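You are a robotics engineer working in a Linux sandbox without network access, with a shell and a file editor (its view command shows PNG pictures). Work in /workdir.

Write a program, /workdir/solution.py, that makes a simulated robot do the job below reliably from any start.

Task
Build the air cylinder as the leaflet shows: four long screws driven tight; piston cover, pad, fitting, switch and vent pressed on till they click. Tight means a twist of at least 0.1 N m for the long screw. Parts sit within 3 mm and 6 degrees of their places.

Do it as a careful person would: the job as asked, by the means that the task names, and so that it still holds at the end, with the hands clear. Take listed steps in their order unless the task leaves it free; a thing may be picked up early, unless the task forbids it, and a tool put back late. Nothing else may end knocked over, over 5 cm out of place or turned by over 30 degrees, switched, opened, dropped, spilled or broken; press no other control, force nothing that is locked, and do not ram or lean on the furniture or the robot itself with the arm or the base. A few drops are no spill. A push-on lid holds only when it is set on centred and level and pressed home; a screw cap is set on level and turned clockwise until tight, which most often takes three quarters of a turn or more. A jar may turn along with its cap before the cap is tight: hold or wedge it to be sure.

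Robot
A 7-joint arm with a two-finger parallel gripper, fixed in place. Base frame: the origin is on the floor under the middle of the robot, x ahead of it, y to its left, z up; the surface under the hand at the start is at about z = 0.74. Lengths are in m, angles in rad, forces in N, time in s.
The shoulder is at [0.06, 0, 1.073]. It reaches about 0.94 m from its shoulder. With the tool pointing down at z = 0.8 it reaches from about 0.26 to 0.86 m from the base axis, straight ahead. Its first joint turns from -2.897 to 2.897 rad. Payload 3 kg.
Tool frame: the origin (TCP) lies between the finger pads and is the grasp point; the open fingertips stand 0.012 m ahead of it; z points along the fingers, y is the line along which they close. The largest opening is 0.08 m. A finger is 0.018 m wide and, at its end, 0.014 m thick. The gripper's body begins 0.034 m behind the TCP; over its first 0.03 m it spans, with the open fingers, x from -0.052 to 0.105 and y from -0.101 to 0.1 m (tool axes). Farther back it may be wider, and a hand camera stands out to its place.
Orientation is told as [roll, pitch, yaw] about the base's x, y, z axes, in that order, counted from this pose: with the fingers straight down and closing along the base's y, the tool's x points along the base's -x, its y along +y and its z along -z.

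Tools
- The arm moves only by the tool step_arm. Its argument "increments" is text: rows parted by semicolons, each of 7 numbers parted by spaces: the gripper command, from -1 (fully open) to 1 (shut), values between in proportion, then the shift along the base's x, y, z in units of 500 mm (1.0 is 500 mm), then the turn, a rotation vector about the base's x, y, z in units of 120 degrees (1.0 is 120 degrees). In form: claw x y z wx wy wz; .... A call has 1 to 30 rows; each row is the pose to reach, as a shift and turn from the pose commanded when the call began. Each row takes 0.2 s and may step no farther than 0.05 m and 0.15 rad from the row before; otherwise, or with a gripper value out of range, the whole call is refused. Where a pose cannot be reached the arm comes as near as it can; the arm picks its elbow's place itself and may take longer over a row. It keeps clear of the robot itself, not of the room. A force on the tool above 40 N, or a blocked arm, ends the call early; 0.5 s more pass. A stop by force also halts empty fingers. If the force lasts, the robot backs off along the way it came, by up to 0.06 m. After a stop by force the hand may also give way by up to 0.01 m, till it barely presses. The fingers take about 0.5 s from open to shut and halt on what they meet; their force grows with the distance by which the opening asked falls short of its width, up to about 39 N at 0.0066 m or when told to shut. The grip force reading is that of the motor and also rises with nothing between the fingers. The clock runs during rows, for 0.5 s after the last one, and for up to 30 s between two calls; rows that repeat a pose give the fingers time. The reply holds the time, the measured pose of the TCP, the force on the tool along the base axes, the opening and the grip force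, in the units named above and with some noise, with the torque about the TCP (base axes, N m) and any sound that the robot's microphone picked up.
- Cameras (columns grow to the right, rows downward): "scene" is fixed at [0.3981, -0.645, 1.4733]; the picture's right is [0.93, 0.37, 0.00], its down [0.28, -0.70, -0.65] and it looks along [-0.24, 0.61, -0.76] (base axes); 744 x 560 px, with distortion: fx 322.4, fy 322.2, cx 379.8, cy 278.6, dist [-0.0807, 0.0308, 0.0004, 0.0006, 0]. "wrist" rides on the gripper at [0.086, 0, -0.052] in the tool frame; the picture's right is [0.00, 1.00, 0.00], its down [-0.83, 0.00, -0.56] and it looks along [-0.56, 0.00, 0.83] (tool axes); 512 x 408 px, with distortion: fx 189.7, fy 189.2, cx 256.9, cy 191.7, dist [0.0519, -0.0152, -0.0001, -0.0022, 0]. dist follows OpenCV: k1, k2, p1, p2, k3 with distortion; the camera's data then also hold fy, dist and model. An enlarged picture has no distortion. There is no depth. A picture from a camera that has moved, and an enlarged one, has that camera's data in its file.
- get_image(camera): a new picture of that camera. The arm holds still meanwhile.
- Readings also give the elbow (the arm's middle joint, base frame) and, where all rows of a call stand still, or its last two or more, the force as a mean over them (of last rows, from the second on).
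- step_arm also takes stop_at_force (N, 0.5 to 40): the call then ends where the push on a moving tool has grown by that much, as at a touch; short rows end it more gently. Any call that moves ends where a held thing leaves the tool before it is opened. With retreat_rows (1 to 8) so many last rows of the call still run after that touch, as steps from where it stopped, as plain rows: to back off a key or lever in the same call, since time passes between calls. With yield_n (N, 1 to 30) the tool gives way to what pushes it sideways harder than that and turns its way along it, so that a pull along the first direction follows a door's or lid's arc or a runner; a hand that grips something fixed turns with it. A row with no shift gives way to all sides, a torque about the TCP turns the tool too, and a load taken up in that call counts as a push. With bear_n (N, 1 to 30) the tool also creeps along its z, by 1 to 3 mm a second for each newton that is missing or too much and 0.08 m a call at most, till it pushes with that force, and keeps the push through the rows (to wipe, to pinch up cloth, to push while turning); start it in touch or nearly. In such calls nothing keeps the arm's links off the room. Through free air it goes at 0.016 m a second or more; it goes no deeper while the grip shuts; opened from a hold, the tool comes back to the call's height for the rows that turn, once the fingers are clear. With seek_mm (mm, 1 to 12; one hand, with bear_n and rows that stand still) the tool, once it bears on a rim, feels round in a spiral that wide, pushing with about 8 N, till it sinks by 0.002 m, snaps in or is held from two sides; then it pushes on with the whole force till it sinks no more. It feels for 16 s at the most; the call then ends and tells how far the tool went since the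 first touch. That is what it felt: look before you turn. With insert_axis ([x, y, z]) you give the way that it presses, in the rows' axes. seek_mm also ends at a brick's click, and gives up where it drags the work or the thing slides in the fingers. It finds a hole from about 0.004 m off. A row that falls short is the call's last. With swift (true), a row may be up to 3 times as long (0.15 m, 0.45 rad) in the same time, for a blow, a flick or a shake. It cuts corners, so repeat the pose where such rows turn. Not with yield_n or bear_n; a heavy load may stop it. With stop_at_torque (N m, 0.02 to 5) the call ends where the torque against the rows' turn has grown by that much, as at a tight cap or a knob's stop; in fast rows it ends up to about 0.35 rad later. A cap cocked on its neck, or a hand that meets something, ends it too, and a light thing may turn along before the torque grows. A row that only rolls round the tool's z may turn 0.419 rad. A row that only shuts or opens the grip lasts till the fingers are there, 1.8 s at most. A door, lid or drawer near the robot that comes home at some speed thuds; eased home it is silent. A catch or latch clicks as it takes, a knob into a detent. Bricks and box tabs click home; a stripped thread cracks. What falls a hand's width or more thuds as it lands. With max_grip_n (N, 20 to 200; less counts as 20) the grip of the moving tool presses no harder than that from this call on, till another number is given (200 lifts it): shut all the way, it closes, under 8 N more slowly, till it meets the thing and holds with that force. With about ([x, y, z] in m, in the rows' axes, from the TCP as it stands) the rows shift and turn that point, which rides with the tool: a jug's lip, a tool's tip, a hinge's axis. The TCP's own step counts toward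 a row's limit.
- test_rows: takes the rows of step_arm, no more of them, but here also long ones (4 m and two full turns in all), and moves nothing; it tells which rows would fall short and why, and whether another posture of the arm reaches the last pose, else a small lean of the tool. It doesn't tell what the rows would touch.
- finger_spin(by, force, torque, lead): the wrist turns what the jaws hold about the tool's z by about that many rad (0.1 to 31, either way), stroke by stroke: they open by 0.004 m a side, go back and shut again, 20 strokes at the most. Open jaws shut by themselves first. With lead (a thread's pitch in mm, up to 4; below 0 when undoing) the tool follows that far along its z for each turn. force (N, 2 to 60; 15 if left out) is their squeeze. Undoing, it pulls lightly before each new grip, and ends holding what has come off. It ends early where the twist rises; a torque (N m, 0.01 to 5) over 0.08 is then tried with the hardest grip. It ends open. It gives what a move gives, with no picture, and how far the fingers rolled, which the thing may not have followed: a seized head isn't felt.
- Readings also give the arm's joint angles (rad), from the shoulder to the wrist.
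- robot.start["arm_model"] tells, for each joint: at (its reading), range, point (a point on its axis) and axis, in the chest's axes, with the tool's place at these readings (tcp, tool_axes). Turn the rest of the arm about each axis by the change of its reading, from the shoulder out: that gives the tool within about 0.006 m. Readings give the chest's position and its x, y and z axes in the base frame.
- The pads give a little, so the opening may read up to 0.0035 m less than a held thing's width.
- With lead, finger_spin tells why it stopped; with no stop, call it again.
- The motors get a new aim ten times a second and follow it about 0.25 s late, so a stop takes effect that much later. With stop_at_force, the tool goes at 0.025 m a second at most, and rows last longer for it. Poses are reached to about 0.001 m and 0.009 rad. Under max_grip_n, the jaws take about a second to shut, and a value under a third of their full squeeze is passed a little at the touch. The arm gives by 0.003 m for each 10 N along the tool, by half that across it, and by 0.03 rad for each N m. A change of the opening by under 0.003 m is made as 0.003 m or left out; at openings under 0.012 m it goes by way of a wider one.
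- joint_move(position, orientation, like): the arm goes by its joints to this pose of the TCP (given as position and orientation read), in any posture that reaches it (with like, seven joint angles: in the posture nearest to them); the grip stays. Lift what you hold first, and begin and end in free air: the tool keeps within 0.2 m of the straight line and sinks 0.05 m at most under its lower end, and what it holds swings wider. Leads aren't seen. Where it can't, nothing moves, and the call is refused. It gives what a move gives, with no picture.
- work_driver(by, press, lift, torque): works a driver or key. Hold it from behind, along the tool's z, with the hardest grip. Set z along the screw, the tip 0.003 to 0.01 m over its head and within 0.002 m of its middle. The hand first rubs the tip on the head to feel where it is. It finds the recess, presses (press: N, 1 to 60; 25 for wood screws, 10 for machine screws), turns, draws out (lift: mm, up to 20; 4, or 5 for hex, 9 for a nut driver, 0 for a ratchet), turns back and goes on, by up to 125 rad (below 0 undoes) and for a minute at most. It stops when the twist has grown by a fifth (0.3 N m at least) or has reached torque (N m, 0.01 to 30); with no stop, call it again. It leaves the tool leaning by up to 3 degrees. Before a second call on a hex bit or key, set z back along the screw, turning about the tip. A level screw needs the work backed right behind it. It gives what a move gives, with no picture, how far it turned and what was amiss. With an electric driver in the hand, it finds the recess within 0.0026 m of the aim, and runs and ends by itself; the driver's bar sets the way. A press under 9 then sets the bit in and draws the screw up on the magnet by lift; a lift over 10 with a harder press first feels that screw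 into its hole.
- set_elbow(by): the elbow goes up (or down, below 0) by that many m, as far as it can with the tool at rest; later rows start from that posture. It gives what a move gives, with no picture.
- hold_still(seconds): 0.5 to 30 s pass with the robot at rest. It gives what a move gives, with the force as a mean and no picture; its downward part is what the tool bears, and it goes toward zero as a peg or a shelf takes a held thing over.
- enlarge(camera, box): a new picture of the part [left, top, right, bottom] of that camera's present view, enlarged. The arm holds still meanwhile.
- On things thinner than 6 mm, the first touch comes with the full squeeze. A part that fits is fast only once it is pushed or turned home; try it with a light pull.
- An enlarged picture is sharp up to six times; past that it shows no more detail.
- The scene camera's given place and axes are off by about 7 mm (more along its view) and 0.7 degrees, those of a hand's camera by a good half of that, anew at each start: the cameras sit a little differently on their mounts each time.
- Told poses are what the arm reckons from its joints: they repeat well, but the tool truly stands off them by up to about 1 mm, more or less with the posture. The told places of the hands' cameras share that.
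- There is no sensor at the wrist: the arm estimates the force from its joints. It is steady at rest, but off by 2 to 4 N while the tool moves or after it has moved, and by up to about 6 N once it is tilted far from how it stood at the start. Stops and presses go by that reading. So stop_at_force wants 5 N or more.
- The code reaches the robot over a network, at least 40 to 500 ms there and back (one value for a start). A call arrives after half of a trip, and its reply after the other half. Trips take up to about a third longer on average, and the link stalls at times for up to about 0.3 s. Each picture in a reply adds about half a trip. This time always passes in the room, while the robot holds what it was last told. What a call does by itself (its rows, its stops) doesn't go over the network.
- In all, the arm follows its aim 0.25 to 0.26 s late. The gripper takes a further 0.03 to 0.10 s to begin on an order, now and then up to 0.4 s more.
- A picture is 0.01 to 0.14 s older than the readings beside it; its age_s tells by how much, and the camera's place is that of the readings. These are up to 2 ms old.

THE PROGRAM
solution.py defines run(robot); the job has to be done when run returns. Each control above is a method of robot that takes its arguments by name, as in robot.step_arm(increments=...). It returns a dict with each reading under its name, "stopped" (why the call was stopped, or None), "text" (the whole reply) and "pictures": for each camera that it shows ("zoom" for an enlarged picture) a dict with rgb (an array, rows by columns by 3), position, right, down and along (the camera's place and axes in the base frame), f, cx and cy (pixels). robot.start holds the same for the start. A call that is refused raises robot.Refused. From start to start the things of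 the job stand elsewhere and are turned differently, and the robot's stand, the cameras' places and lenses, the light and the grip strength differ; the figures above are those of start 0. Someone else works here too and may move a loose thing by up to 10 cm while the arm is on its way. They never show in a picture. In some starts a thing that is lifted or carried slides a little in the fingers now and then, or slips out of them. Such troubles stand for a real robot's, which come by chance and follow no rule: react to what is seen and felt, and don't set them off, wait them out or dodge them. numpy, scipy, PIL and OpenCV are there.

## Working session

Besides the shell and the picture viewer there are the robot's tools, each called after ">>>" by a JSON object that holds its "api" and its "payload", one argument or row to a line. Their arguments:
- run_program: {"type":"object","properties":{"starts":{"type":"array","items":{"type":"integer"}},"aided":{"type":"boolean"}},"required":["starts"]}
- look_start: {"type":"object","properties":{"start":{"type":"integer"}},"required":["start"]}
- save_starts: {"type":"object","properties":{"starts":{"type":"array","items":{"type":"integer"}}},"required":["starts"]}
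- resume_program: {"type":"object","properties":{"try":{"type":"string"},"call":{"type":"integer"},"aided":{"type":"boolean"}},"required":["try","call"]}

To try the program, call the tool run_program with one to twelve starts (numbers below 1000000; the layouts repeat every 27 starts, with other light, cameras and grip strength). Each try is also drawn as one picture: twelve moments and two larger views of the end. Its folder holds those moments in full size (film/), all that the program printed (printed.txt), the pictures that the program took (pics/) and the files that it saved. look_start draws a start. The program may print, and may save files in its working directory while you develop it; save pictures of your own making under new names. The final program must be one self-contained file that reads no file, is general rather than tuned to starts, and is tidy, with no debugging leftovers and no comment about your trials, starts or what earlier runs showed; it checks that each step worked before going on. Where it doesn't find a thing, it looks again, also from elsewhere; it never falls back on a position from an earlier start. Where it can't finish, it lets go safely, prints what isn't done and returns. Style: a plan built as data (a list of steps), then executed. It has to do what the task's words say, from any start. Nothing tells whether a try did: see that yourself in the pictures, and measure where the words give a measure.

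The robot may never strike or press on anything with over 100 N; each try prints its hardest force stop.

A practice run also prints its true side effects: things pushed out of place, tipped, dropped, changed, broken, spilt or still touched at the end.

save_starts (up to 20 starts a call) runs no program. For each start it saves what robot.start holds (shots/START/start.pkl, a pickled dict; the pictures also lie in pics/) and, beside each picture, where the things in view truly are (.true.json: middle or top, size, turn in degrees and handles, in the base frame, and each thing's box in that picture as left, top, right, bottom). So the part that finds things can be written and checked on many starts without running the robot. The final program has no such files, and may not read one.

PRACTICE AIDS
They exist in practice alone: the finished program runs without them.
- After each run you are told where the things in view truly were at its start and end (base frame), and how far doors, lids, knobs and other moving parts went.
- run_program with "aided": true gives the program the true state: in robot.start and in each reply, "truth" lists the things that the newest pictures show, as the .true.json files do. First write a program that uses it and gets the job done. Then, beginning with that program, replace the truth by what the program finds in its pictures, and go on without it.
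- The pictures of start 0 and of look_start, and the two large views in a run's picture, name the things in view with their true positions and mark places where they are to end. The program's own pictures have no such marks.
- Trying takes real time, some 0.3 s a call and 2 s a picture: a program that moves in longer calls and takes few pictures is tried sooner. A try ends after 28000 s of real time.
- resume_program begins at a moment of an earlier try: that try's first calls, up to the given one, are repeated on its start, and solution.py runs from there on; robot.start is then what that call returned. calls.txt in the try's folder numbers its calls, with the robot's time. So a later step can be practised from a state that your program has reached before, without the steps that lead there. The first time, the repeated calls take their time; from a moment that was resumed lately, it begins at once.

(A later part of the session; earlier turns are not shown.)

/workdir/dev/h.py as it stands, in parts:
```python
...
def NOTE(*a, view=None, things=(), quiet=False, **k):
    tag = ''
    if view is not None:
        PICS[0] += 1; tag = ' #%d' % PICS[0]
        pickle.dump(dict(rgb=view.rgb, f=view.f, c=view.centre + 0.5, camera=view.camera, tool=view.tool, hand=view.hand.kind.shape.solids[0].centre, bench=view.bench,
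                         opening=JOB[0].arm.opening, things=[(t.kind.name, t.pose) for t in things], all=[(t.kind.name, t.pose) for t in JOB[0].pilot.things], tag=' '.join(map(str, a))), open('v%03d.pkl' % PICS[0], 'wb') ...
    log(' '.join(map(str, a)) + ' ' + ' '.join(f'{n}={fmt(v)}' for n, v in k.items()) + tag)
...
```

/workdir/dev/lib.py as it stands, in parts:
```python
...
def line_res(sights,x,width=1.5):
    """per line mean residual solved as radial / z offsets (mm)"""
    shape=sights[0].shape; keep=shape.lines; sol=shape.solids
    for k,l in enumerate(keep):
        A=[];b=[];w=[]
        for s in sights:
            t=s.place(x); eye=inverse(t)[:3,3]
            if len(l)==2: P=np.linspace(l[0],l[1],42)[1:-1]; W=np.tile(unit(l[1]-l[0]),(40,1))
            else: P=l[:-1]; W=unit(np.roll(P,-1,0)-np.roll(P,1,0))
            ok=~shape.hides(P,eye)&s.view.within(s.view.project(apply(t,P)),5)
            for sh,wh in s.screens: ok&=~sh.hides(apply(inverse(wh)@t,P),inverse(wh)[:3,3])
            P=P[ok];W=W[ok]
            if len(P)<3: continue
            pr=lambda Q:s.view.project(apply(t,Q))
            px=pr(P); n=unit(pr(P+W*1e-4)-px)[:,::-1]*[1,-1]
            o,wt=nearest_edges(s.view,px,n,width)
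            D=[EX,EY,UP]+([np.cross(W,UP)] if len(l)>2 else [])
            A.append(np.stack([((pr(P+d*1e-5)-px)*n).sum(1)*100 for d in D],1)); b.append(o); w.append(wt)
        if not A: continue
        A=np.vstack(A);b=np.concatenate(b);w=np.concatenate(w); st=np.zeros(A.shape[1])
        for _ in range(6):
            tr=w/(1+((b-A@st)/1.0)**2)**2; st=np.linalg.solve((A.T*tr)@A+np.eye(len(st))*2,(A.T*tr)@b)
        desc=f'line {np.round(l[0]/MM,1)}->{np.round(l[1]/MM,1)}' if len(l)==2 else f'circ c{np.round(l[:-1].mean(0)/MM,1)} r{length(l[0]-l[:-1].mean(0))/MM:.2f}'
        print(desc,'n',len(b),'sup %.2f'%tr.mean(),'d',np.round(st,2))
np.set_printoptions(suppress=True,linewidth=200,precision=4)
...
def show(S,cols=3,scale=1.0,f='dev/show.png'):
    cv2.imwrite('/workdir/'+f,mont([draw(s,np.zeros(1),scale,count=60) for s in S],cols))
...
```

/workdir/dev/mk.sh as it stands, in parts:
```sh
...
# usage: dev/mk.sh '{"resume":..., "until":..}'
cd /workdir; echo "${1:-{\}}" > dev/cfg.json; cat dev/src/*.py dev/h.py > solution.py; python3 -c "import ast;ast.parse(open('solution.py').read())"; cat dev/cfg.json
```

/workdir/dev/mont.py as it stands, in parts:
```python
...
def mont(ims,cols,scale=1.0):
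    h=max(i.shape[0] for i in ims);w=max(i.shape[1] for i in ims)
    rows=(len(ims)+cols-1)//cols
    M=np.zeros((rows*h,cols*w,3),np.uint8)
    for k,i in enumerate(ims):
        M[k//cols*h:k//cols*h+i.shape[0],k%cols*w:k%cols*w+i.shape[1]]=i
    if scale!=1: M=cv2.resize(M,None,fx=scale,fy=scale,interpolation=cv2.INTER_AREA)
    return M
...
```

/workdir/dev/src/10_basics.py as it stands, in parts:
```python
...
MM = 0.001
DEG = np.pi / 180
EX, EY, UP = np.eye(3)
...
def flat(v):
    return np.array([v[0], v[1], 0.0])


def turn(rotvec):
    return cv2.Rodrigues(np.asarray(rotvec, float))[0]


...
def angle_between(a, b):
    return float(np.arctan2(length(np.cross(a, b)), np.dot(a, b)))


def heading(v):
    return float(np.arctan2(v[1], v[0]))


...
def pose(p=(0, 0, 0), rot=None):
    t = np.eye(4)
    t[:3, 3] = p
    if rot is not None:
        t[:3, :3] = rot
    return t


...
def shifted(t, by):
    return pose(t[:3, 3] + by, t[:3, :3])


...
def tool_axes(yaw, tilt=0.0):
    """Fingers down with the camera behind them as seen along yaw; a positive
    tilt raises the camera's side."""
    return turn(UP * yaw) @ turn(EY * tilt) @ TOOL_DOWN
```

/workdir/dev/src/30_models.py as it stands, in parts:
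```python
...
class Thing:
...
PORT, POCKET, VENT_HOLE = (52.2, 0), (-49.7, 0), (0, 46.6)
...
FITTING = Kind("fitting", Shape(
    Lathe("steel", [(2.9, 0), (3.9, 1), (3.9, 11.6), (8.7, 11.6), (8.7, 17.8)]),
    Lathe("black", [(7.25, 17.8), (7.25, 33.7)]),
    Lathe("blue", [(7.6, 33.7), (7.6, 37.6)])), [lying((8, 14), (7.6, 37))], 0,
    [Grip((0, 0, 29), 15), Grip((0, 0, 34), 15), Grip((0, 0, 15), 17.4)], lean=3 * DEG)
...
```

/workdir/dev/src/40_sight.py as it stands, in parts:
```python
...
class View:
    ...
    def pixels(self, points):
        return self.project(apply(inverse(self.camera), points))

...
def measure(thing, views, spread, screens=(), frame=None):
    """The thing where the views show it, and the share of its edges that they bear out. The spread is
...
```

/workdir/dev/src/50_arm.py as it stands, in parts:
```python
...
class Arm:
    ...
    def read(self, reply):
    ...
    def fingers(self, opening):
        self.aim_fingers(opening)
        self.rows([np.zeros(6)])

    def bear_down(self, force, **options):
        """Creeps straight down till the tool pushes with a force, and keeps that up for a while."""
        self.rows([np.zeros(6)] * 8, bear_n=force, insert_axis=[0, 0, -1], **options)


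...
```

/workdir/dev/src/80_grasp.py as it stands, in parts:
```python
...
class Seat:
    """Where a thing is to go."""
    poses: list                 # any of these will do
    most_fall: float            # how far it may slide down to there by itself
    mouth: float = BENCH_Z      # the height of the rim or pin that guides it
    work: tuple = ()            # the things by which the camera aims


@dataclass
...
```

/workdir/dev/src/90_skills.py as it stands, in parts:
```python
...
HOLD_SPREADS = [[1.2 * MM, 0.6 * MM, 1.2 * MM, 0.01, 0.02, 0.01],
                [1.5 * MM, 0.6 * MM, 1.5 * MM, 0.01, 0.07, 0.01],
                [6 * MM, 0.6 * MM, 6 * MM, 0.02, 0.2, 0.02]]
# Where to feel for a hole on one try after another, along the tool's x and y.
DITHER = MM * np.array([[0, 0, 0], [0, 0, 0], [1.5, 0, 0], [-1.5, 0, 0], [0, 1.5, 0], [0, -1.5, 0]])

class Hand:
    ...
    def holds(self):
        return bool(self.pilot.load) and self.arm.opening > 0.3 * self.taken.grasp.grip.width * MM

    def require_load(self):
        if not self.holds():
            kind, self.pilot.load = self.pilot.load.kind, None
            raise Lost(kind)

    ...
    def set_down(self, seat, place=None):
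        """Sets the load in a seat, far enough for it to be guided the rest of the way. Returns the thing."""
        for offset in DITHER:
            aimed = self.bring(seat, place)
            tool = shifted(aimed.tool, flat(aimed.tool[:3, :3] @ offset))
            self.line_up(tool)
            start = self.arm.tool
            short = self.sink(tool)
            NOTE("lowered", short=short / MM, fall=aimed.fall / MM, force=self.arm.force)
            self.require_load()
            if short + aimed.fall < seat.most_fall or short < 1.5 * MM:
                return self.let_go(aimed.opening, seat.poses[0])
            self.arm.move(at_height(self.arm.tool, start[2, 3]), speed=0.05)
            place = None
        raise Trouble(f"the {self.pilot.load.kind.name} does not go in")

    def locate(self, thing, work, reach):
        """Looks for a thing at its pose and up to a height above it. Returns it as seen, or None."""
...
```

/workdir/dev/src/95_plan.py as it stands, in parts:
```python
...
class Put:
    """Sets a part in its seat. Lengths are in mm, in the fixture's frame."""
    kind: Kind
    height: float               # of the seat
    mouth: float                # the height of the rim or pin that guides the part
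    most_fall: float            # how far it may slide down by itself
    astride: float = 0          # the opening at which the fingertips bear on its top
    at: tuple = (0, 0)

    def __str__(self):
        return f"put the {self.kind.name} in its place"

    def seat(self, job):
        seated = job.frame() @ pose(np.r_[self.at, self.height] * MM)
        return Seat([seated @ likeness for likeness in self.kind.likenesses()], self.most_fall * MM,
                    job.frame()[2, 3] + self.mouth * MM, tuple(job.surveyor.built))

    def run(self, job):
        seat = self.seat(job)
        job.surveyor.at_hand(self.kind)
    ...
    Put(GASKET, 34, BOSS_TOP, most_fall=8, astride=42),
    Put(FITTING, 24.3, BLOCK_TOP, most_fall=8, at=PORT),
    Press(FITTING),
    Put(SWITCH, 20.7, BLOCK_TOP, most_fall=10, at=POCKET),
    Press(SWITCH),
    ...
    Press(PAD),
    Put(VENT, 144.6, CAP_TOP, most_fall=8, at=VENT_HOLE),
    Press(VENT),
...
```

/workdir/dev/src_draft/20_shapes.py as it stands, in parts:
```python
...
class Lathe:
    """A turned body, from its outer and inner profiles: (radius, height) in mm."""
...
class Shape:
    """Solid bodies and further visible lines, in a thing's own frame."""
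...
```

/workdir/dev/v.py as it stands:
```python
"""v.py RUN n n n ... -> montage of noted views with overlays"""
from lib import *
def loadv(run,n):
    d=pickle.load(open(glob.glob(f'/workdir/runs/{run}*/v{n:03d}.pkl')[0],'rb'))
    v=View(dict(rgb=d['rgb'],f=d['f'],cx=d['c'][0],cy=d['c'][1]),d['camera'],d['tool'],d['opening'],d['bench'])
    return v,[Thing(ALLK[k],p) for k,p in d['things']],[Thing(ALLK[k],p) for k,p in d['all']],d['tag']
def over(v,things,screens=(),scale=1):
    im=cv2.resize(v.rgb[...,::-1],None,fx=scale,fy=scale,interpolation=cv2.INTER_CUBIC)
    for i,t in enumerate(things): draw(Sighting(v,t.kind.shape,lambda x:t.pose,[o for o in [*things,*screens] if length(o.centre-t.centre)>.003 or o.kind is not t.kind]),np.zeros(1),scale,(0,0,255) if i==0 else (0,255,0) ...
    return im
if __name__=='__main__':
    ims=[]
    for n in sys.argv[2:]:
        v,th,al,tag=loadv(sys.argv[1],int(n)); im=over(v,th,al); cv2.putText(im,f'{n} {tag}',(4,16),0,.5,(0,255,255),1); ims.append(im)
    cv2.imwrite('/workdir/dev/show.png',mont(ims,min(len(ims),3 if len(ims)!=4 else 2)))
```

>>> {"api": "run_program", "payload": {
  "starts": [54,30]
}}

```text
start 54: the program ran to its end; ended at 804 s after 507 calls; force stops 0; side effects: none; picture: runs/030_start54/film.png
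truly, at the start (base frame, m): piston rod middle [0.41, 0.489, 0.818], turned -143.0 degrees; piston seal middle [0.687, 0.413, 0.744], turned -152.0 degrees; magnet ring middle [0.313, 0.529, 0.744], turned 25.0 degrees; piston seal middle [0.456, 0.416, 0.744], turned 70.0 degrees; return spring middle [0.333, 0.467, 0.76], turned -177.0 degrees; bumper ring middle [0.62, 0.429, 0.744], turned -141.0 degrees; barrel gasket middle [0.378, 0.333, 0.758], turned -56.0 degrees; cylinder barrel middle [0.711, -0.038, 0.79], turned -29.0 degrees; front cap middle [0.503, 0.265, 0.755], turned -61.0 degrees; rod bush middle [0.626, 0.155, 0.751], turned -103.0 degrees; wiper ring middle [0.717, 0.045, 0.744], turned 130.0 degrees; piston cover middle [0.431, 0.674, 0.744], turned 36.0 degrees; stopper pad middle [0.902, -0.092, 0.751], turned -88.0 degrees; air fitting middle [0.218, 0.532, 0.748], turned 149.0 degrees; vent filter middle [0.697, 0.308, 0.748], turned 112.0 degrees; piston switch middle [0.537, 0.465, 0.775], turned -48.0 degrees
truly, at the end (base frame, m): cylinder barrel middle [0.612, 0.286, 0.828], turned 4.0 degrees; front cap middle [0.623, 0.297, 0.884], turned -45.0 degrees; rod bush middle [0.612, 0.286, 0.89], turned -15.0 degrees; wiper ring middle [0.612, 0.286, 0.905], turned 157.0 degrees; stopper pad middle [0.612, 0.286, 0.93], turned 112.0 degrees; air fitting middle [0.648, 0.249, 0.781], turned -134.0 degrees; vent filter middle [0.644, 0.319, 0.906], turned -74.0 degrees; piston switch middle [0.576, 0.322, 0.787], turned 135.0 degrees; long screw middle [0.612, 0.316, 0.833], turned -69.0 degrees; long screw middle [0.582, 0.286, 0.833], turned 155.0 degrees; long screw middle [0.641, 0.286, 0.833], turned -88.0 degrees; long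 screw middle [0.612, 0.257, 0.833], turned -16.0 degrees; electric cross screwdriver middle [0.847, 0.187, 0.899], turned -49.0 degrees; way bar (green end pushed in: it drives in; red: o middle [0.844, 0.185, 0.848], slid to 0.005 (shut -0.005, open 0.005); leaflet middle [0.833, 0.485, 0.873], turned -50.0 degrees; electric cross screwdriver shaft middle [0.848, 0.189, 0.795], turned to -9112.2 degrees (shut 0.0, open 360.0)
truly, parts that move: way bar (green end pushed in: it drives in; red: o slides from -5 (shut) to 5 (open) mm: 5 at the start, 5 to 5 on the way, 5 at the end; electric cross screwdriver shaft turns from 0 (shut) to 360 (open) degrees: -9112.2 at the start, -9112.2 to -9112.2 on the way, -9112.2 at the end
real 1390 s

start 30: the program ran to its end; ended at 1214 s after 782 calls; force stops 0; side effects: none; picture: runs/030_start30/film.png
truly, at the start (base frame, m): piston rod middle [0.748, 0.532, 0.754], turned -82.0 degrees; piston seal middle [0.627, 0.514, 0.744], turned -2.0 degrees; magnet ring middle [0.531, 0.14, 0.744], turned 76.0 degrees; piston seal middle [0.598, 0.341, 0.744], turned -105.0 degrees; return spring middle [0.531, 0.293, 0.76], turned -104.0 degrees; bumper ring middle [0.411, 0.35, 0.744], turned 113.0 degrees; barrel gasket middle [0.469, 0.231, 0.758], turned -57.0 degrees; cylinder barrel middle [0.614, 0.045, 0.79], turned -176.0 degrees; front cap middle [0.735, -0.076, 0.753], turned -148.0 degrees; rod bush middle [0.932, -0.165, 0.751], turned -6.0 degrees; piston cover middle [0.308, 0.321, 0.744], turned -21.0 degrees; stopper pad middle [0.837, -0.202, 0.751], turned 142.0 degrees; air fitting middle [0.274, 0.499, 0.748], turned -144.0 degrees; vent filter middle [0.361, 0.477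, 0.748], turned -91.0 degrees; piston switch middle [0.499, 0.361, 0.775], turned -55.0 degrees; long screw middle [0.792, -0.01, 0.815], turned -44.0 degrees
truly, at the end (base frame, m): barrel gasket middle [0.647, 0.18, 0.776], turned 109.0 degrees; cylinder barrel middle [0.647, 0.18, 0.828], turned -162.0 degrees; front cap middle [0.658, 0.191, 0.884], turned -45.0 degrees; rod bush middle [0.647, 0.18, 0.89], turned 27.0 degrees; wiper ring middle [0.647, 0.181, 0.905], turned 25.0 degrees; stopper pad middle [0.647, 0.18, 0.93], turned 127.0 degrees; air fitting middle [0.684, 0.143, 0.781], turned 77.0 degrees; vent filter middle [0.679, 0.213, 0.906], turned 92.0 degrees; piston switch middle [0.612, 0.216, 0.787], turned 134.0 degrees; long screw middle [0.647, 0.21, 0.833], turned -49.0 degrees; long screw middle [0.617, 0.18, 0.833], turned -112.0 degrees; long screw middle [0.647, 0.15, 0.833], turned -49.0 degrees; long screw middle [0.677, 0.18, 0.833], turned -136.0 degrees; electric cross screwdriver middle [0.917, 0.014, 0.899], turned -44.0 degrees; leaflet middle [0.916, 0.346, 0.873], turned -43.0 degrees; cap rest middle [0.711, 0.01, 0.746], turned -45.0 degrees
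While trying to put the fitting in its place: the fitting does not go in.
While trying to put the fitting in its place: the fitting does not go in.
While trying to put the fitting in its place: things about the fitting are not where they were.
real 1961 s
```

View /workdir/runs/030_start30/film.png

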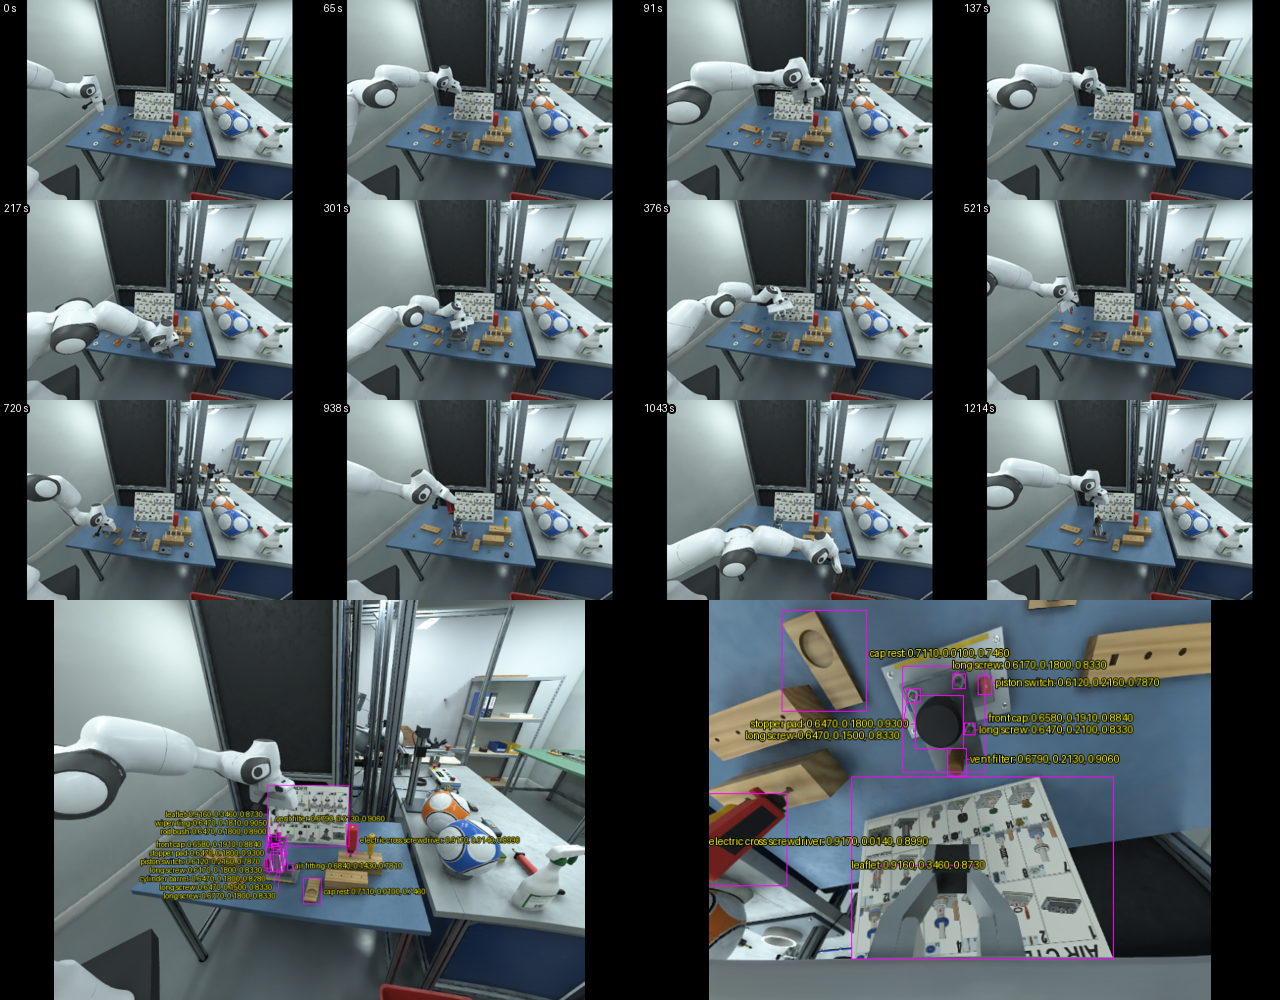

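```bash
cd /workdir; grep -v '  confirm\| aim \|pressing\|rehearsed\|step_arm: stopped=stopped in row .*changed' runs/030_start30/log.txt | cut -c1-190 | head -120
```

```text
  27.3   found switch rack score=0.72 at=[456.37 422.89 751.21]
  27.3   found leaflet score=0.71 at=[906.68 344.73 872.27]
  27.3   found cap holder score=0.68 at=[711.16 11.14 745.99]
  27.3   found screw rack score=0.67 at=[836.26 -50.56 768.86]
  27.3   found driver rack score=0.63 at=[946.41 -16.09 774.75]
  27.3   found gasket holder score=0.59 at=[469.48 231.19 747.88]
  27.3   found seal score=0.59 at=[627.65 514.90 743.99]
  27.3   found seal score=0.58 at=[598.33 341.57 744.07]
  27.3   found piston cover score=0.58 at=[307.71 321.31 743.88]
  27.3   found bumper score=0.55 at=[411.64 350.33 744.18]
  27.3   found pad score=0.53 at=[837.31 -201.41 751.36]
  27.3   found magnet score=0.52 at=[531.42 140.83 744.01]
  27.3   found barrel score=0.48 at=[613.78 45.32 790.00]
  27.3   found bush score=0.46 at=[932.66 -164.33 750.10]
  27.3   found vent score=0.46 at=[360.77 477.30 747.85]
  27.3   found front cap score=0.42 at=[736.12 -74.58 751.66]
  27.3   found spring score=0.41 at=[530.36 294.41 759.51]
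  27.3   found fitting score=0.39 at=[274.21 500.16 747.59]
  59.8   found rod score=0.37 at=[750.26 532.23 752.95]
 150.7 found: fixture, switch rack, switch, leaflet, leaflet, cap holder, screw rack, long screw, long screw, long screw, long screw, driver rack, electric driver, hand driver, gasket holder
 150.7 == STATE 1 call 84 real 194: move aside the parts that would be hard to get at
 150.7 Transfer rod for rod cost=2.41 opening=32.00 tilt=-25.90
 179.4 grip rod short=0.20 opening=19.20 width=20.00
 194.7 Drag front cap for front cap cost=0.25 opening=31.68 tilt=-5.00
 216.8 dragged front cap height=1.08 push=8.30 force=[1.50 2.70 6.50] went=[-13.90 -12.30 -0.70]
 218.4   nearby front cap here=0.10 there=0.51 shift=[5.26 11.72 -0.17]
 218.4 Drag vent for vent cost=3.74 opening=8.80 tilt=5.00
 237.0 dragged vent height=1.18 push=8.40 force=[3.60 4.10 9.00] went=[-52.30 -43.70 -0.90]
 238.6 == STATE 2 call 119 real 314: put the gasket in its place
 238.6 plan gasket cost=[1.44 0.80] fall=6.19 tilt=[-10.00 -10.00]
 254.9 grip gasket short=-0.08 opening=48.20 width=50.00
 268.2 lowered short=0.45 fall=6.19 force=[0.90 -0.10 3.10]
 271.0 locate gasket score=0.76 off=[0.16 -0.05 -0.56] lean=0.06 yaw=0.00 shift=[-0.17 -0.34 0.21] #7
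 271.0 == STATE 3 call 138 real 351: put the fitting in its place
 271.0 plan fitting cost=[0.97 1.13] fall=5.31 tilt=[-25.78 64.99]
 278.9   nearby fitting here=0.27 there=0.27 shift=[1.16 0.20 0.16]
 281.5   nearby fitting here=0.24 there=0.23 shift=[-0.22 0.06 0.25]
 286.4 grip fitting short=0.30 opening=13.60 width=15.00
 301.3 lowered short=4.43 fall=5.31 force=[-1.50 3.80 1.30]
 308.9 lowered short=9.36 fall=0.00 force=[-2.40 3.30 0.00]
 317.1 lowered short=9.70 fall=0.00 force=[-3.00 3.10 0.90]
 325.4 lowered short=9.79 fall=0.00 force=[-1.90 2.80 0.70]
 333.8 lowered short=9.85 fall=0.00 force=[-1.90 3.40 0.80]
 342.0 lowered short=9.56 fall=0.00 force=[-1.60 3.10 1.50]
 342.9 TROUBLE the fitting does not go in 
 356.4   nearby fitting here=0.22 there=0.25 shift=[-0.50 -0.49 1.35]
 356.4 plan fitting cost=[0.86 1.11] fall=4.80 tilt=[-23.18 64.99]
 361.1   nearby fitting here=0.27 there=0.29 shift=[-0.50 -0.25 0.95]
 363.7   nearby fitting here=0.23 there=0.23 shift=[-0.33 -0.11 1.13]
 368.6 grip fitting short=-0.24 opening=15.60 width=15.00
 382.9 lowered short=4.31 fall=4.80 force=[-3.30 1.30 9.70]
 396.0 lowered short=8.79 fall=2.16 force=[-1.80 3.10 0.40]
 404.4 lowered short=8.46 fall=2.32 force=[-1.50 3.60 1.40]
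 412.6 lowered short=8.63 fall=2.32 force=[-1.50 3.70 1.50]
 420.9 lowered short=8.29 fall=2.32 force=[-2.40 3.70 -0.30]
 429.3 lowered short=7.19 fall=2.32 force=[-1.50 4.10 0.70]
 430.3 TROUBLE the fitting does not go in 
 445.2   nearby fitting here=0.17 there=0.22 shift=[-0.83 -2.04 4.78]
 445.2 plan fitting cost=[0.90 0.96] fall=2.65 tilt=[-15.87 64.99]
 450.5   nearby fitting here=0.20 there=0.31 shift=[-1.92 -0.49 4.39]
 450.5 TROUBLE things about the fitting are not where they were 
 450.5 plan fitting cost=[0.89 1.24] fall=5.93 tilt=[-25.14 64.99]
 456.3   nearby fitting here=0.24 there=0.24 shift=[-0.30 -0.11 0.57]
 461.4 grip fitting short=-0.38 opening=13.60 width=15.00
 475.8 lowered short=3.50 fall=5.93 force=[-4.90 3.40 10.70]
 484.1 lowered short=9.52 fall=0.00 force=[-1.00 3.20 1.80]
 492.2 lowered short=0.56 fall=0.00 force=[-1.60 1.10 1.80]
 494.9 locate fitting score=0.44 off=[0.17 -0.62 -0.26] lean=2.66 yaw=0.00 shift=[-0.00 0.09 0.09] #42
 494.9 == STATE 4 call 310 real 718: press the fitting on till it clicks
 502.2 touch fitting height=-0.23 force=[-1.00 0.30 0.40]
 505.9    step_arm: stopped=None F=[-5.80 -0.40 19.30] heard=snap
 507.4 == STATE 5 call 319 real 732: put the switch in its place
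 507.4 plan switch cost=[0.18 0.21] fall=0.00 tilt=[-0.00 0.01]
 518.5 grip switch short=0.27 opening=15.60 width=16.00
 531.9 lowered short=0.33 fall=0.00 force=[0.00 2.10 2.00]
 534.6 locate switch score=0.58 off=[0.04 0.17 0.01] lean=0.73 yaw=-0.05 shift=[-0.03 -0.62 -0.28] #46
 534.6 == STATE 6 call 338 real 773: press the switch on till it clicks
 541.8 touch switch height=1.16 force=[-1.30 0.40 0.60]
 544.5    step_arm: stopped=None F=[-4.10 -2.30 15.80] heard=snap
 546.1 == STATE 7 call 346 real 785: put the rod in its place
 546.1 plan rod cost=[0.32 0.52] fall=0.00 tilt=[4.72 -90.01]
 560.9 grip rod short=-0.52 opening=15.20 width=16.00
 574.6 lowered short=0.62 fall=0.00 force=[3.00 -0.40 -2.00]
 577.2 locate rod score=0.33 off=[0.01 0.02 -0.50] lean=0.20 yaw=0.00 shift=[0.00 0.00 0.00] #50
 577.2 == STATE 8 call 366 real 830: put the seal in its place
 577.2 plan seal cost=[0.04 3.31] fall=110.25 tilt=[10.00 10.00]
 590.5 grip seal short=0.10 opening=37.20 width=39.30
 599.5 lowered short=-0.71 fall=110.25 force=[-0.60 0.90 0.60]
 600.6    step_arm: stopped=None F=[-0.80 0.90 0.80] heard=thud
 602.1 locate seal score=0.68 off=[-0.03 -0.15 0.53] lean=0.29 yaw=0.00 shift=[-0.28 0.04 -0.76] #54
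 602.1 == STATE 9 call 384 real 862: put the magnet in its place
 602.1 plan magnet cost=[0.65 3.13] fall=103.30 tilt=[0.00 -0.00]
 612.0 grip magnet short=-0.02 opening=35.20 width=37.10
 621.5 lowered short=-0.46 fall=103.30 force=[-0.60 1.30 1.10]
 622.9    step_arm: stopped=None F=[-0.50 1.30 1.10] heard=thud
 624.4 locate magnet score=0.48 off=[-0.18 0.09 -0.30] lean=0.22 yaw=0.00 shift=[-0.24 -0.11 0.12] #58
 624.4 == STATE 10 call 401 real 892: put the seal in its place
 624.4 plan seal cost=[0.12 2.86] fall=95.29 tilt=[0.00 0.00]
 635.4 grip seal short=-0.28 opening=38.20 width=39.30
 645.5 lowered short=0.08 fall=95.29 force=[0.10 1.10 1.70]
 648.4 locate seal score=0.72 off=[0.04 -0.07 0.05] lean=0.14 yaw=0.00 shift=[-0.43 -0.21 -0.13] #62
 648.4 == STATE 11 call 418 real 922: put the piston cover in its place
 648.4 plan piston cover cost=[0.20 2.61] fall=86.17 tilt=[-0.00 -0.00]
 658.1 grip piston cover short=0.12 opening=35.00 width=37.10
 669.5 lowered short=0.80 fall=86.17 force=[-0.90 0.90 0.80]
 670.6    step_arm: stopped=None F=[0.00 0.10 0.20] heard=thud
 672.1 locate piston cover score=0.72 off=[-0.09 0.03 -0.68] lean=0.20 yaw=0.00 shift=[-0.05 -0.11 -0.18] #66
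 672.1 == STATE 12 call 435 real 955: press the piston cover on till it clicks
 681.4 touch piston cover height=-0.13 force=[0.10 4.40 3.50]
 683.4 == STATE 13 call 440 real 967: put the spring in its place
 683.4 plan spring cost=[0.17 2.11] fall=50.30 tilt=[0.00 0.00]
 697.4 grip spring short=-0.11 opening=24.40 width=25.00
 710.0 lowered short=-0.44 fall=50.30 force=[-0.10 0.00 0.90]
 712.6 locate spring score=0.51 off=[-0.05 -0.37 -0.86] lean=1.15 yaw=0.00 shift=[-0.39 -0.27 -0.28] #70
 712.6 == STATE 14 call 459 real 1016: put the bumper in its place
 712.6 plan bumper cost=[0.02 1.50] fall=29.80 tilt=[0.00 0.00]
 724.7 grip bumper short=0.27 opening=28.40 width=30.10
 736.5 lowered short=0.18 fall=29.80 force=[0.40 0.40 2.60]
 739.1 locate bumper score=0.42 off=[-0.38 0.22 -0.05] lean=0.57 yaw=0.00 shift=[-0.47 -0.13 -0.42] #74
 739.1 == STATE 15 call 476 real 1059: put the barrel in its place
```

```bash
cd /workdir && awk '$1>286 && $1<345 || $1>468 && $1<495 || $1>669 && $1<684' runs/030_start30/log.txt | cut -c1-190; echo; grep -A22 'put the fitting' runs/030_start54/log.txt | cut -c1-190 | grep -v confirm
```

```text
 286.4 grip fitting short=0.30 opening=13.60 width=15.00
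 295.2 aim rank=2.00 support=[0.37 0.45 0.55] moved=[-1.89 -0.21 2.26] turned=3.72 shift=[-0.12 0.18 -0.22] #9
 296.8 aim rank=0.00 support=[0.53 0.54 0.58] moved=[-0.08 -0.07 0.12] turned=0.12 shift=[-0.13 0.08 -0.46] #10
 299.7    step_arm: stopped=stopped in row 2: the force on the tool changed by as much a F=[-1.30 4.10 1.10] 
 301.3    step_arm: stopped=stopped in row 2: the force on the tool changed by as much a F=[-1.50 3.80 1.30] 
 301.3 lowered short=4.43 fall=5.31 force=[-1.50 3.80 1.30]
 303.6 aim rank=0.00 support=[0.55 0.56 0.57] moved=[-0.07 -0.08 0.18] turned=0.12 shift=[-0.10 0.18 -0.19] #11
 305.4 aim rank=0.00 support=[0.54 0.54 0.59] moved=[-0.06 -0.08 0.19] turned=0.12 shift=[-0.17 0.14 -0.29] #12
 307.5    step_arm: stopped=stopped in row 4: the force on the tool changed by as much a F=[-2.20 3.20 0.20] 
 308.9    step_arm: stopped=stopped in row 3: the force on the tool changed by as much a F=[-2.40 3.30 0.00] 
 308.9 lowered short=9.36 fall=0.00 force=[-2.40 3.30 0.00]
 311.0 aim rank=0.00 support=[0.54 0.55 0.58] moved=[-0.04 -0.05 0.18] turned=0.10 shift=[-0.21 -0.00 -0.23] #13
 312.7 aim rank=0.00 support=[0.54 0.54 0.60] moved=[-0.03 -0.10 0.23] turned=0.17 shift=[-0.08 0.10 -0.42] #14
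 315.6    step_arm: stopped=stopped in row 4: the force on the tool changed by as much a F=[-2.10 3.30 0.50] 
 317.1    step_arm: stopped=stopped in row 4: the force on the tool changed by as much a F=[-3.00 3.10 0.90] 
 317.1 lowered short=9.70 fall=0.00 force=[-3.00 3.10 0.90]
 319.2 aim rank=0.00 support=[0.55 0.55 0.59] moved=[-0.05 -0.06 0.26] turned=0.17 shift=[-0.21 0.29 -0.25] #15
 321.0 aim rank=0.00 support=[0.54 0.52 0.56] moved=[-0.04 -0.08 0.30] turned=0.16 shift=[-0.23 0.18 -0.33] #16
 324.0    step_arm: stopped=stopped in row 4: the force on the tool changed by as much a F=[-0.90 1.90 -0.30] 
 325.4    step_arm: stopped=stopped in row 3: the force on the tool changed by as much a F=[-1.90 2.80 0.70] 
 325.4 lowered short=9.79 fall=0.00 force=[-1.90 2.80 0.70]
 327.7 aim rank=0.00 support=[0.54 0.54 0.57] moved=[-0.03 -0.10 0.35] turned=0.19 shift=[-0.07 0.16 -0.29] #17
 329.5 aim rank=0.00 support=[0.53 0.53 0.53] moved=[0.01 -0.06 0.32] turned=0.17 shift=[-0.07 0.08 -0.35] #18
 332.4    step_arm: stopped=stopped in row 4: the force on the tool changed by as much a F=[-1.10 3.50 0.90] 
 333.8    step_arm: stopped=stopped in row 3: the force on the tool changed by as much a F=[-1.90 3.40 0.80] 
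 333.8 lowered short=9.85 fall=0.00 force=[-1.90 3.40 0.80]
 335.9 aim rank=0.00 support=[0.54 0.51 0.57] moved=[-0.00 -0.11 0.44] turned=0.23 shift=[-0.05 0.13 -0.32] #19
 337.8 aim rank=0.00 support=[0.53 0.53 0.57] moved=[0.02 -0.11 0.45] turned=0.21 shift=[-0.34 -0.01 -0.42] #20
 340.5    step_arm: stopped=stopped in row 3: the force on the tool changed by as much a F=[-1.70 4.70 1.70] 
 342.0    step_arm: stopped=stopped in row 4: the force on the tool changed by as much a F=[-1.60 3.10 1.50] 
 342.0 lowered short=9.56 fall=0.00 force=[-1.60 3.10 1.50]
 342.9 TROUBLE the fitting does not go in 
 470.2 aim rank=2.00 support=[0.36 0.41 0.52] moved=[-1.83 -0.28 2.85] turned=3.37 shift=[-0.07 0.29 -0.22] #36
 471.9 aim rank=0.00 support=[0.53 0.53 0.53] moved=[-0.06 -0.06 0.09] turned=0.15 shift=[-0.07 0.39 -0.44] #37
 474.7    step_arm: stopped=stopped in row 2: the force on the tool changed by as much a F=[-3.10 3.70 1.90] 
 475.8 lowered short=3.50 fall=5.93 force=[-4.90 3.40 10.70]
 478.1 aim rank=0.00 support=[0.55 0.55 0.56] moved=[-0.05 -0.08 0.14] turned=0.19 shift=[-0.14 0.16 -0.23] #38
 479.9 aim rank=0.00 support=[0.54 0.53 0.55] moved=[-0.02 -0.06 0.14] turned=0.14 shift=[-0.19 -0.02 -0.32] #39
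 482.6    step_arm: stopped=stopped in row 3: the force on the tool changed by as much a F=[-2.00 1.90 1.70] 
 484.1    step_arm: stopped=stopped in row 4: the force on the tool changed by as much a F=[-1.00 3.20 1.80] 
 484.1 lowered short=9.52 fall=0.00 force=[-1.00 3.20 1.80]
 486.2 aim rank=0.00 support=[0.54 0.54 0.55] moved=[-0.03 -0.07 0.20] turned=0.13 shift=[-0.13 0.22 -0.28] #40
 488.1 aim rank=0.00 support=[0.51 0.51 0.52] moved=[-0.01 -0.06 0.21] turned=0.11 shift=[-0.16 0.13 -0.17] #41
 490.9    step_arm: stopped=stopped in row 3: the force on the tool changed by as much a F=[-1.40 2.60 -0.80] 
 492.2 lowered short=0.56 fall=0.00 force=[-1.60 1.10 1.80]
 494.9 locate fitting score=0.44 off=[0.17 -0.62 -0.26] lean=2.66 yaw=0.00 shift=[-0.00 0.09 0.09] #42
 494.9 == STATE 4 call 310 real 718: press the fitting on till it clicks
 669.5 lowered short=0.80 fall=86.17 force=[-0.90 0.90 0.80]
 670.6    step_arm: stopped=None F=[0.00 0.10 0.20] heard=thud
 672.1 locate piston cover score=0.72 off=[-0.09 0.03 -0.68] lean=0.20 yaw=0.00 shift=[-0.05 -0.11 -0.18] #66
 672.1 == STATE 12 call 435 real 955: press the piston cover on till it clicks
 681.4    step_arm: stopped=stopped in row 5: the force on the tool changed by as much a F=[0.10 4.40 3.50] heard=snap
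 681.4 touch piston cover height=-0.13 force=[0.10 4.40 3.50]
 683.4 == STATE 13 call 440 real 967: put the spring in its place
 683.4 rehearsed spring cost=[0.17 2.11]
 683.4 plan spring cost=[0.17 2.11] fall=50.30 tilt=[0.00 0.00]

 154.2 == STATE 3 call 67 real 215: put the fitting in its place
 154.2 rehearsed fitting cost=[0.88 1.44]
 154.2 plan fitting cost=[0.88 1.44] fall=5.92 tilt=[40.93 -50.00]
 168.5 grip fitting short=-0.35 opening=13.80 width=15.00
 177.5 aim rank=0.00 support=[0.48 0.51 0.51] moved=[0.42 -0.16 -0.47] turned=0.48 shift=[-0.62 -0.25 0.27] #8
 179.1 aim rank=0.00 support=[0.45 0.46 0.42] moved=[-0.05 -0.14 -0.18] turned=0.30 shift=[-0.39 0.22 0.48] #9
 181.6    step_arm: stopped=stopped in row 2: the force on the tool changed by as much a F=[-0.60 -2.40 0.30] 
 182.4 lowered short=0.45 fall=5.92 force=[0.00 -2.20 -0.30]
 185.5 locate fitting score=0.30 off=[-0.14 -0.10 -0.45] lean=0.37 yaw=0.00 shift=[-0.64 -0.40 0.43] #10
 185.5 == STATE 4 call 88 real 258: press the fitting on till it clicks
 193.8    step_arm: stopped=stopped in row 5: the force on the tool changed by as much a F=[-0.50 2.60 -0.20] 
 193.8 touch fitting height=-0.63 force=[-0.50 2.60 -0.20]
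 194.6 pressing z=73.40 force=[-0.10 3.10 3.60]
 195.4 pressing z=73.30 force=[-2.00 2.30 9.40]
 196.2 pressing z=73.20 force=[-2.80 0.70 14.70]
```

```bash
cd /workdir && export OMP_NUM_THREADS=1 OPENBLAS_NUM_THREADS=1 && cat > dev/t.py <<'EOF'
from v import *
ims=[]
for run,n in (('030_start30',10),('030_start30',12),('030_start54',9)):
    v,th,al,tag=loadv(run,n); p=v.pixels(th[0].centre)
    for k in (0,1):
        im=over(v,th,al,2) if k else cv2.resize(v.rgb[...,::-1],None,fx=2,fy=2,interpolation=cv2.INTER_CUBIC)
        c=(p*2).astype(int); im=cv2.copyMakeBorder(im,250,250,250,250,0)[c[1]:c[1]+500,c[0]:c[0]+500]; ims.append(im)
cv2.imwrite('dev/show.png',mont(ims[0::2]+ims[1::2],3))
EOF
python3 dev/t.py
```

```text
(no output)
```

View /workdir/dev/show.png

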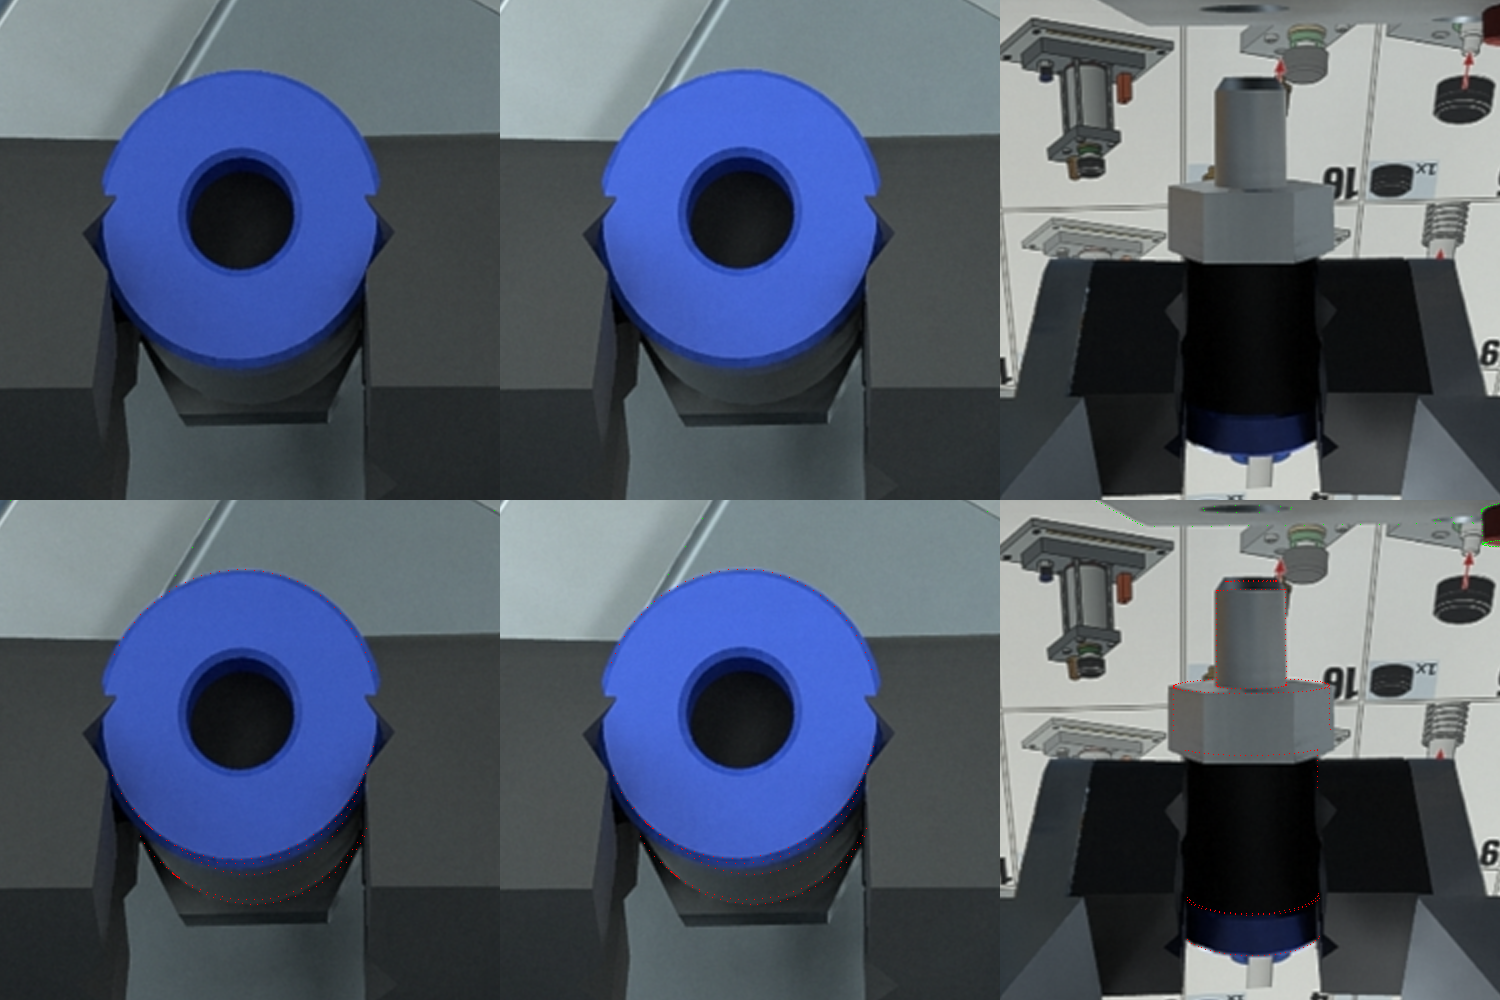

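```bash
cd /workdir && export OMP_NUM_THREADS=1 OPENBLAS_NUM_THREADS=1 && cat > dev/t.py <<'EOF'
from v import *
def build(rc=7.6,zt=37.6,ch=.45,rb=7.25,zb=17.8,zc=33.7,ri=2.85):
    return Shape(Lathe("steel", [(2.9, 0), (3.9, 1), (3.9, 11.6), (8.7, 11.6), (8.7, zb)]),Lathe("black", [(rb, zb), (rb, zc)]),
      Lathe("blue", [(rc-ch, zc), (rc, zc+ch), (rc, zt-ch), (rc-ch, zt)],[(ri,zc),(ri,zt-ch),(ri+ch,zt)]))
K2=replace(FITTING,shape=build())
ims=[]
for run,n in (('030_start30',10),('030_start30',12),('030_start30',37),('030_start30',41),('030_start54',9)):
    v,th,al,tag=loadv(run,n)
    for sp in HOLD_SPREADS[2:]:
        t,s=measure(Thing(K2,th[0].pose),[v],sp,th[1:],v.tool@pose(UP*3*MM))
        lev=tool_axes(heading(v.tool[:3,1])-np.pi/2)
        print(run,n,'sup %.2f'%s,'tip shift',np.round((t.pose[:3,3]-th[0].pose[:3,3])@lev/MM,2),'turn %.2f'%(angle_between(t.pose[:3,2],th[0].pose[:3,2])/DEG))
    if n in (10,9):
        p=v.pixels(t.centre); im=over(v,[t],al,3); c=(p*3).astype(int); ims.append(cv2.copyMakeBorder(im,350,350,350,350,0)[c[1]:c[1]+700,c[0]:c[0]+700])
cv2.imwrite('dev/show.png',mont(ims,2))
EOF
python3 dev/t.py
```

```text
030_start30 10 sup 0.55 tip shift [ 4.06 -0.12 -3.95] turn 7.35
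030_start30 12 sup 0.53 tip shift [ 3.76  0.09 -3.89] turn 6.82
030_start30 37 sup 0.54 tip shift [ 4.4  -0.06 -3.81] turn 7.85
030_start30 41 sup 0.52 tip shift [ 4.53 -0.09 -3.86] turn 8.06
030_start54 9 sup 0.50 tip shift [ 0.46 -0.07  0.06] turn 0.58
```

View /workdir/dev/show.png

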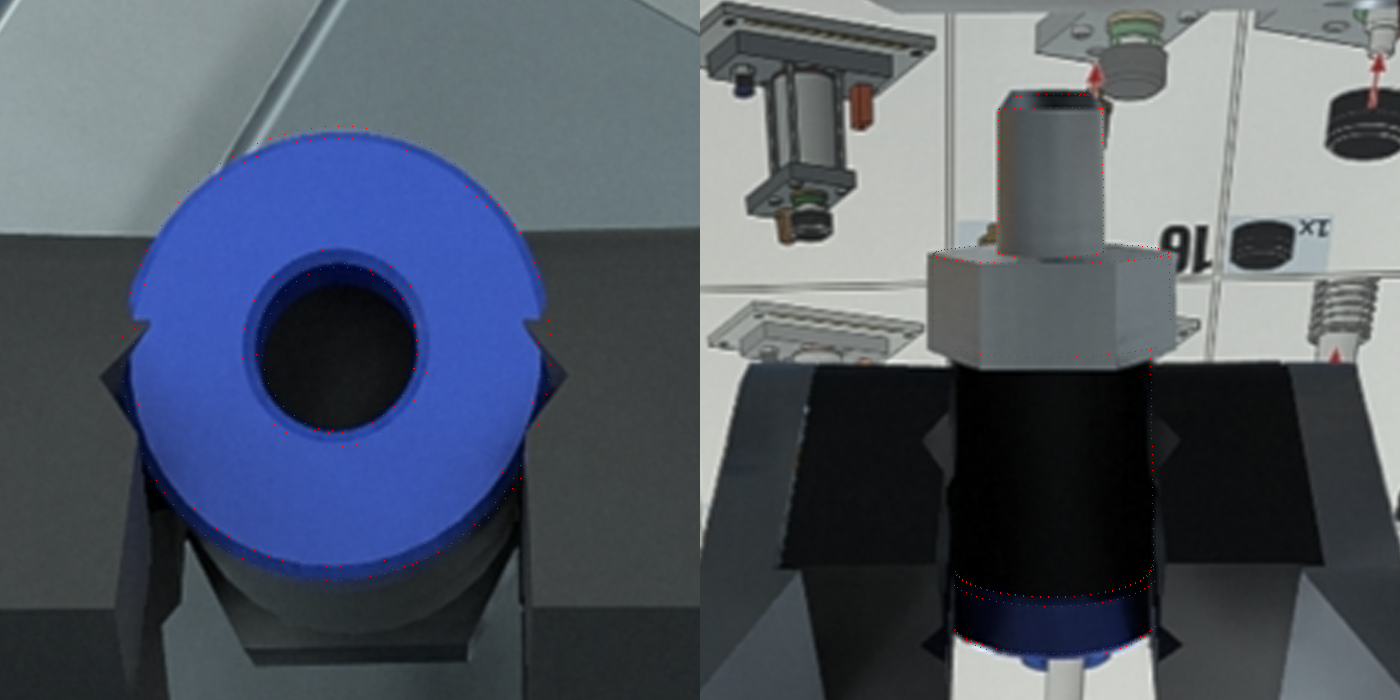

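```bash
cd /workdir && python3 - <<'EOF'
def sub(f,a,b,n=1):
    p='dev/src/'+f; s=open(p).read(); assert s.count(a)>=1,(f,a); open(p,'w').write(s.replace(a,b,n))
sub('80_grasp.py','''    work: tuple = ()            # the things by which the camera aims
''','''    work: tuple = ()            # the things by which the camera aims
    firm: bool = False          # the mouth bears being felt for
''')
sub('90_skills.py','''# Where to feel for a hole on one try after another, along the tool's x and y.
DITHER = MM * np.array([[0, 0, 0], [0, 0, 0], [1.5, 0, 0], [-1.5, 0, 0], [0, 1.5, 0], [0, -1.5, 0]])''',
'''# How far to the side of the aim a part is set on one try after another: across and along the line of the fingers.
DITHER = MM * np.array([[0, 0, 0], [0, 0, 0], [2, 0, 0], [-2, 0, 0], [0, 1.5, 0], [0, -1.5, 0]])''')
sub('90_skills.py','''            tool = shifted(aimed.tool, flat(aimed.tool[:3, :3] @ offset))
''','''            tool = shifted(aimed.tool, turn(UP * (heading(aimed.tool[:3, 1]) - np.pi / 2)) @ offset)
''')
sub('90_skills.py','''            NOTE("lowered", short=short / MM, fall=aimed.fall / MM, force=self.arm.force)
            self.require_load()
            if short + aimed.fall < seat.most_fall or short < 1.5 * MM:
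''','''            NOTE("lowered", short=short / MM, fall=aimed.fall / MM, force=self.arm.force)
            allowed = max(seat.most_fall - aimed.fall, 1.5 * MM)
            if short > allowed and seat.firm and self.holds():
                self.arm.bear_down(8, seek_mm=4)
                short = self.arm.tool[2, 3] - tool[2, 3]
                NOTE("felt", short=short / MM, aside=(self.arm.tool[:3, 3] - tool[:3, 3]) @ turn(UP * (heading(tool[:3, 1]) - np.pi / 2)) / MM, force=self.arm.force)
            self.require_load()
            if short < allowed:
''')
sub('95_plan.py','''    at: tuple = (0, 0)

    def __str__(self):
        return f"put''','''    at: tuple = (0, 0)
    firm: bool = False          # the mouth bears being felt for

    def __str__(self):
        return f"put''')
sub('95_plan.py','tuple(job.surveyor.built))\n\n    def run(self, job):\n        seat = self.seat(job)','tuple(job.surveyor.built), self.firm)\n\n    def run(self, job):\n        seat = self.seat(job)')
sub('95_plan.py','most_fall=8, at=PORT)','most_fall=8, at=PORT, firm=True)')
sub('95_plan.py','most_fall=10, at=POCKET)','most_fall=10, at=POCKET, firm=True)')
sub('95_plan.py','most_fall=8, at=VENT_HOLE)','most_fall=8, at=VENT_HOLE, firm=True)')
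EOF
dev/mk.sh '{"resume":"/workdir/runs/030_start30/state03.pkl","until":5}'
```

```text
{"resume":"/workdir/runs/030_start30/state03.pkl","until":5}
```

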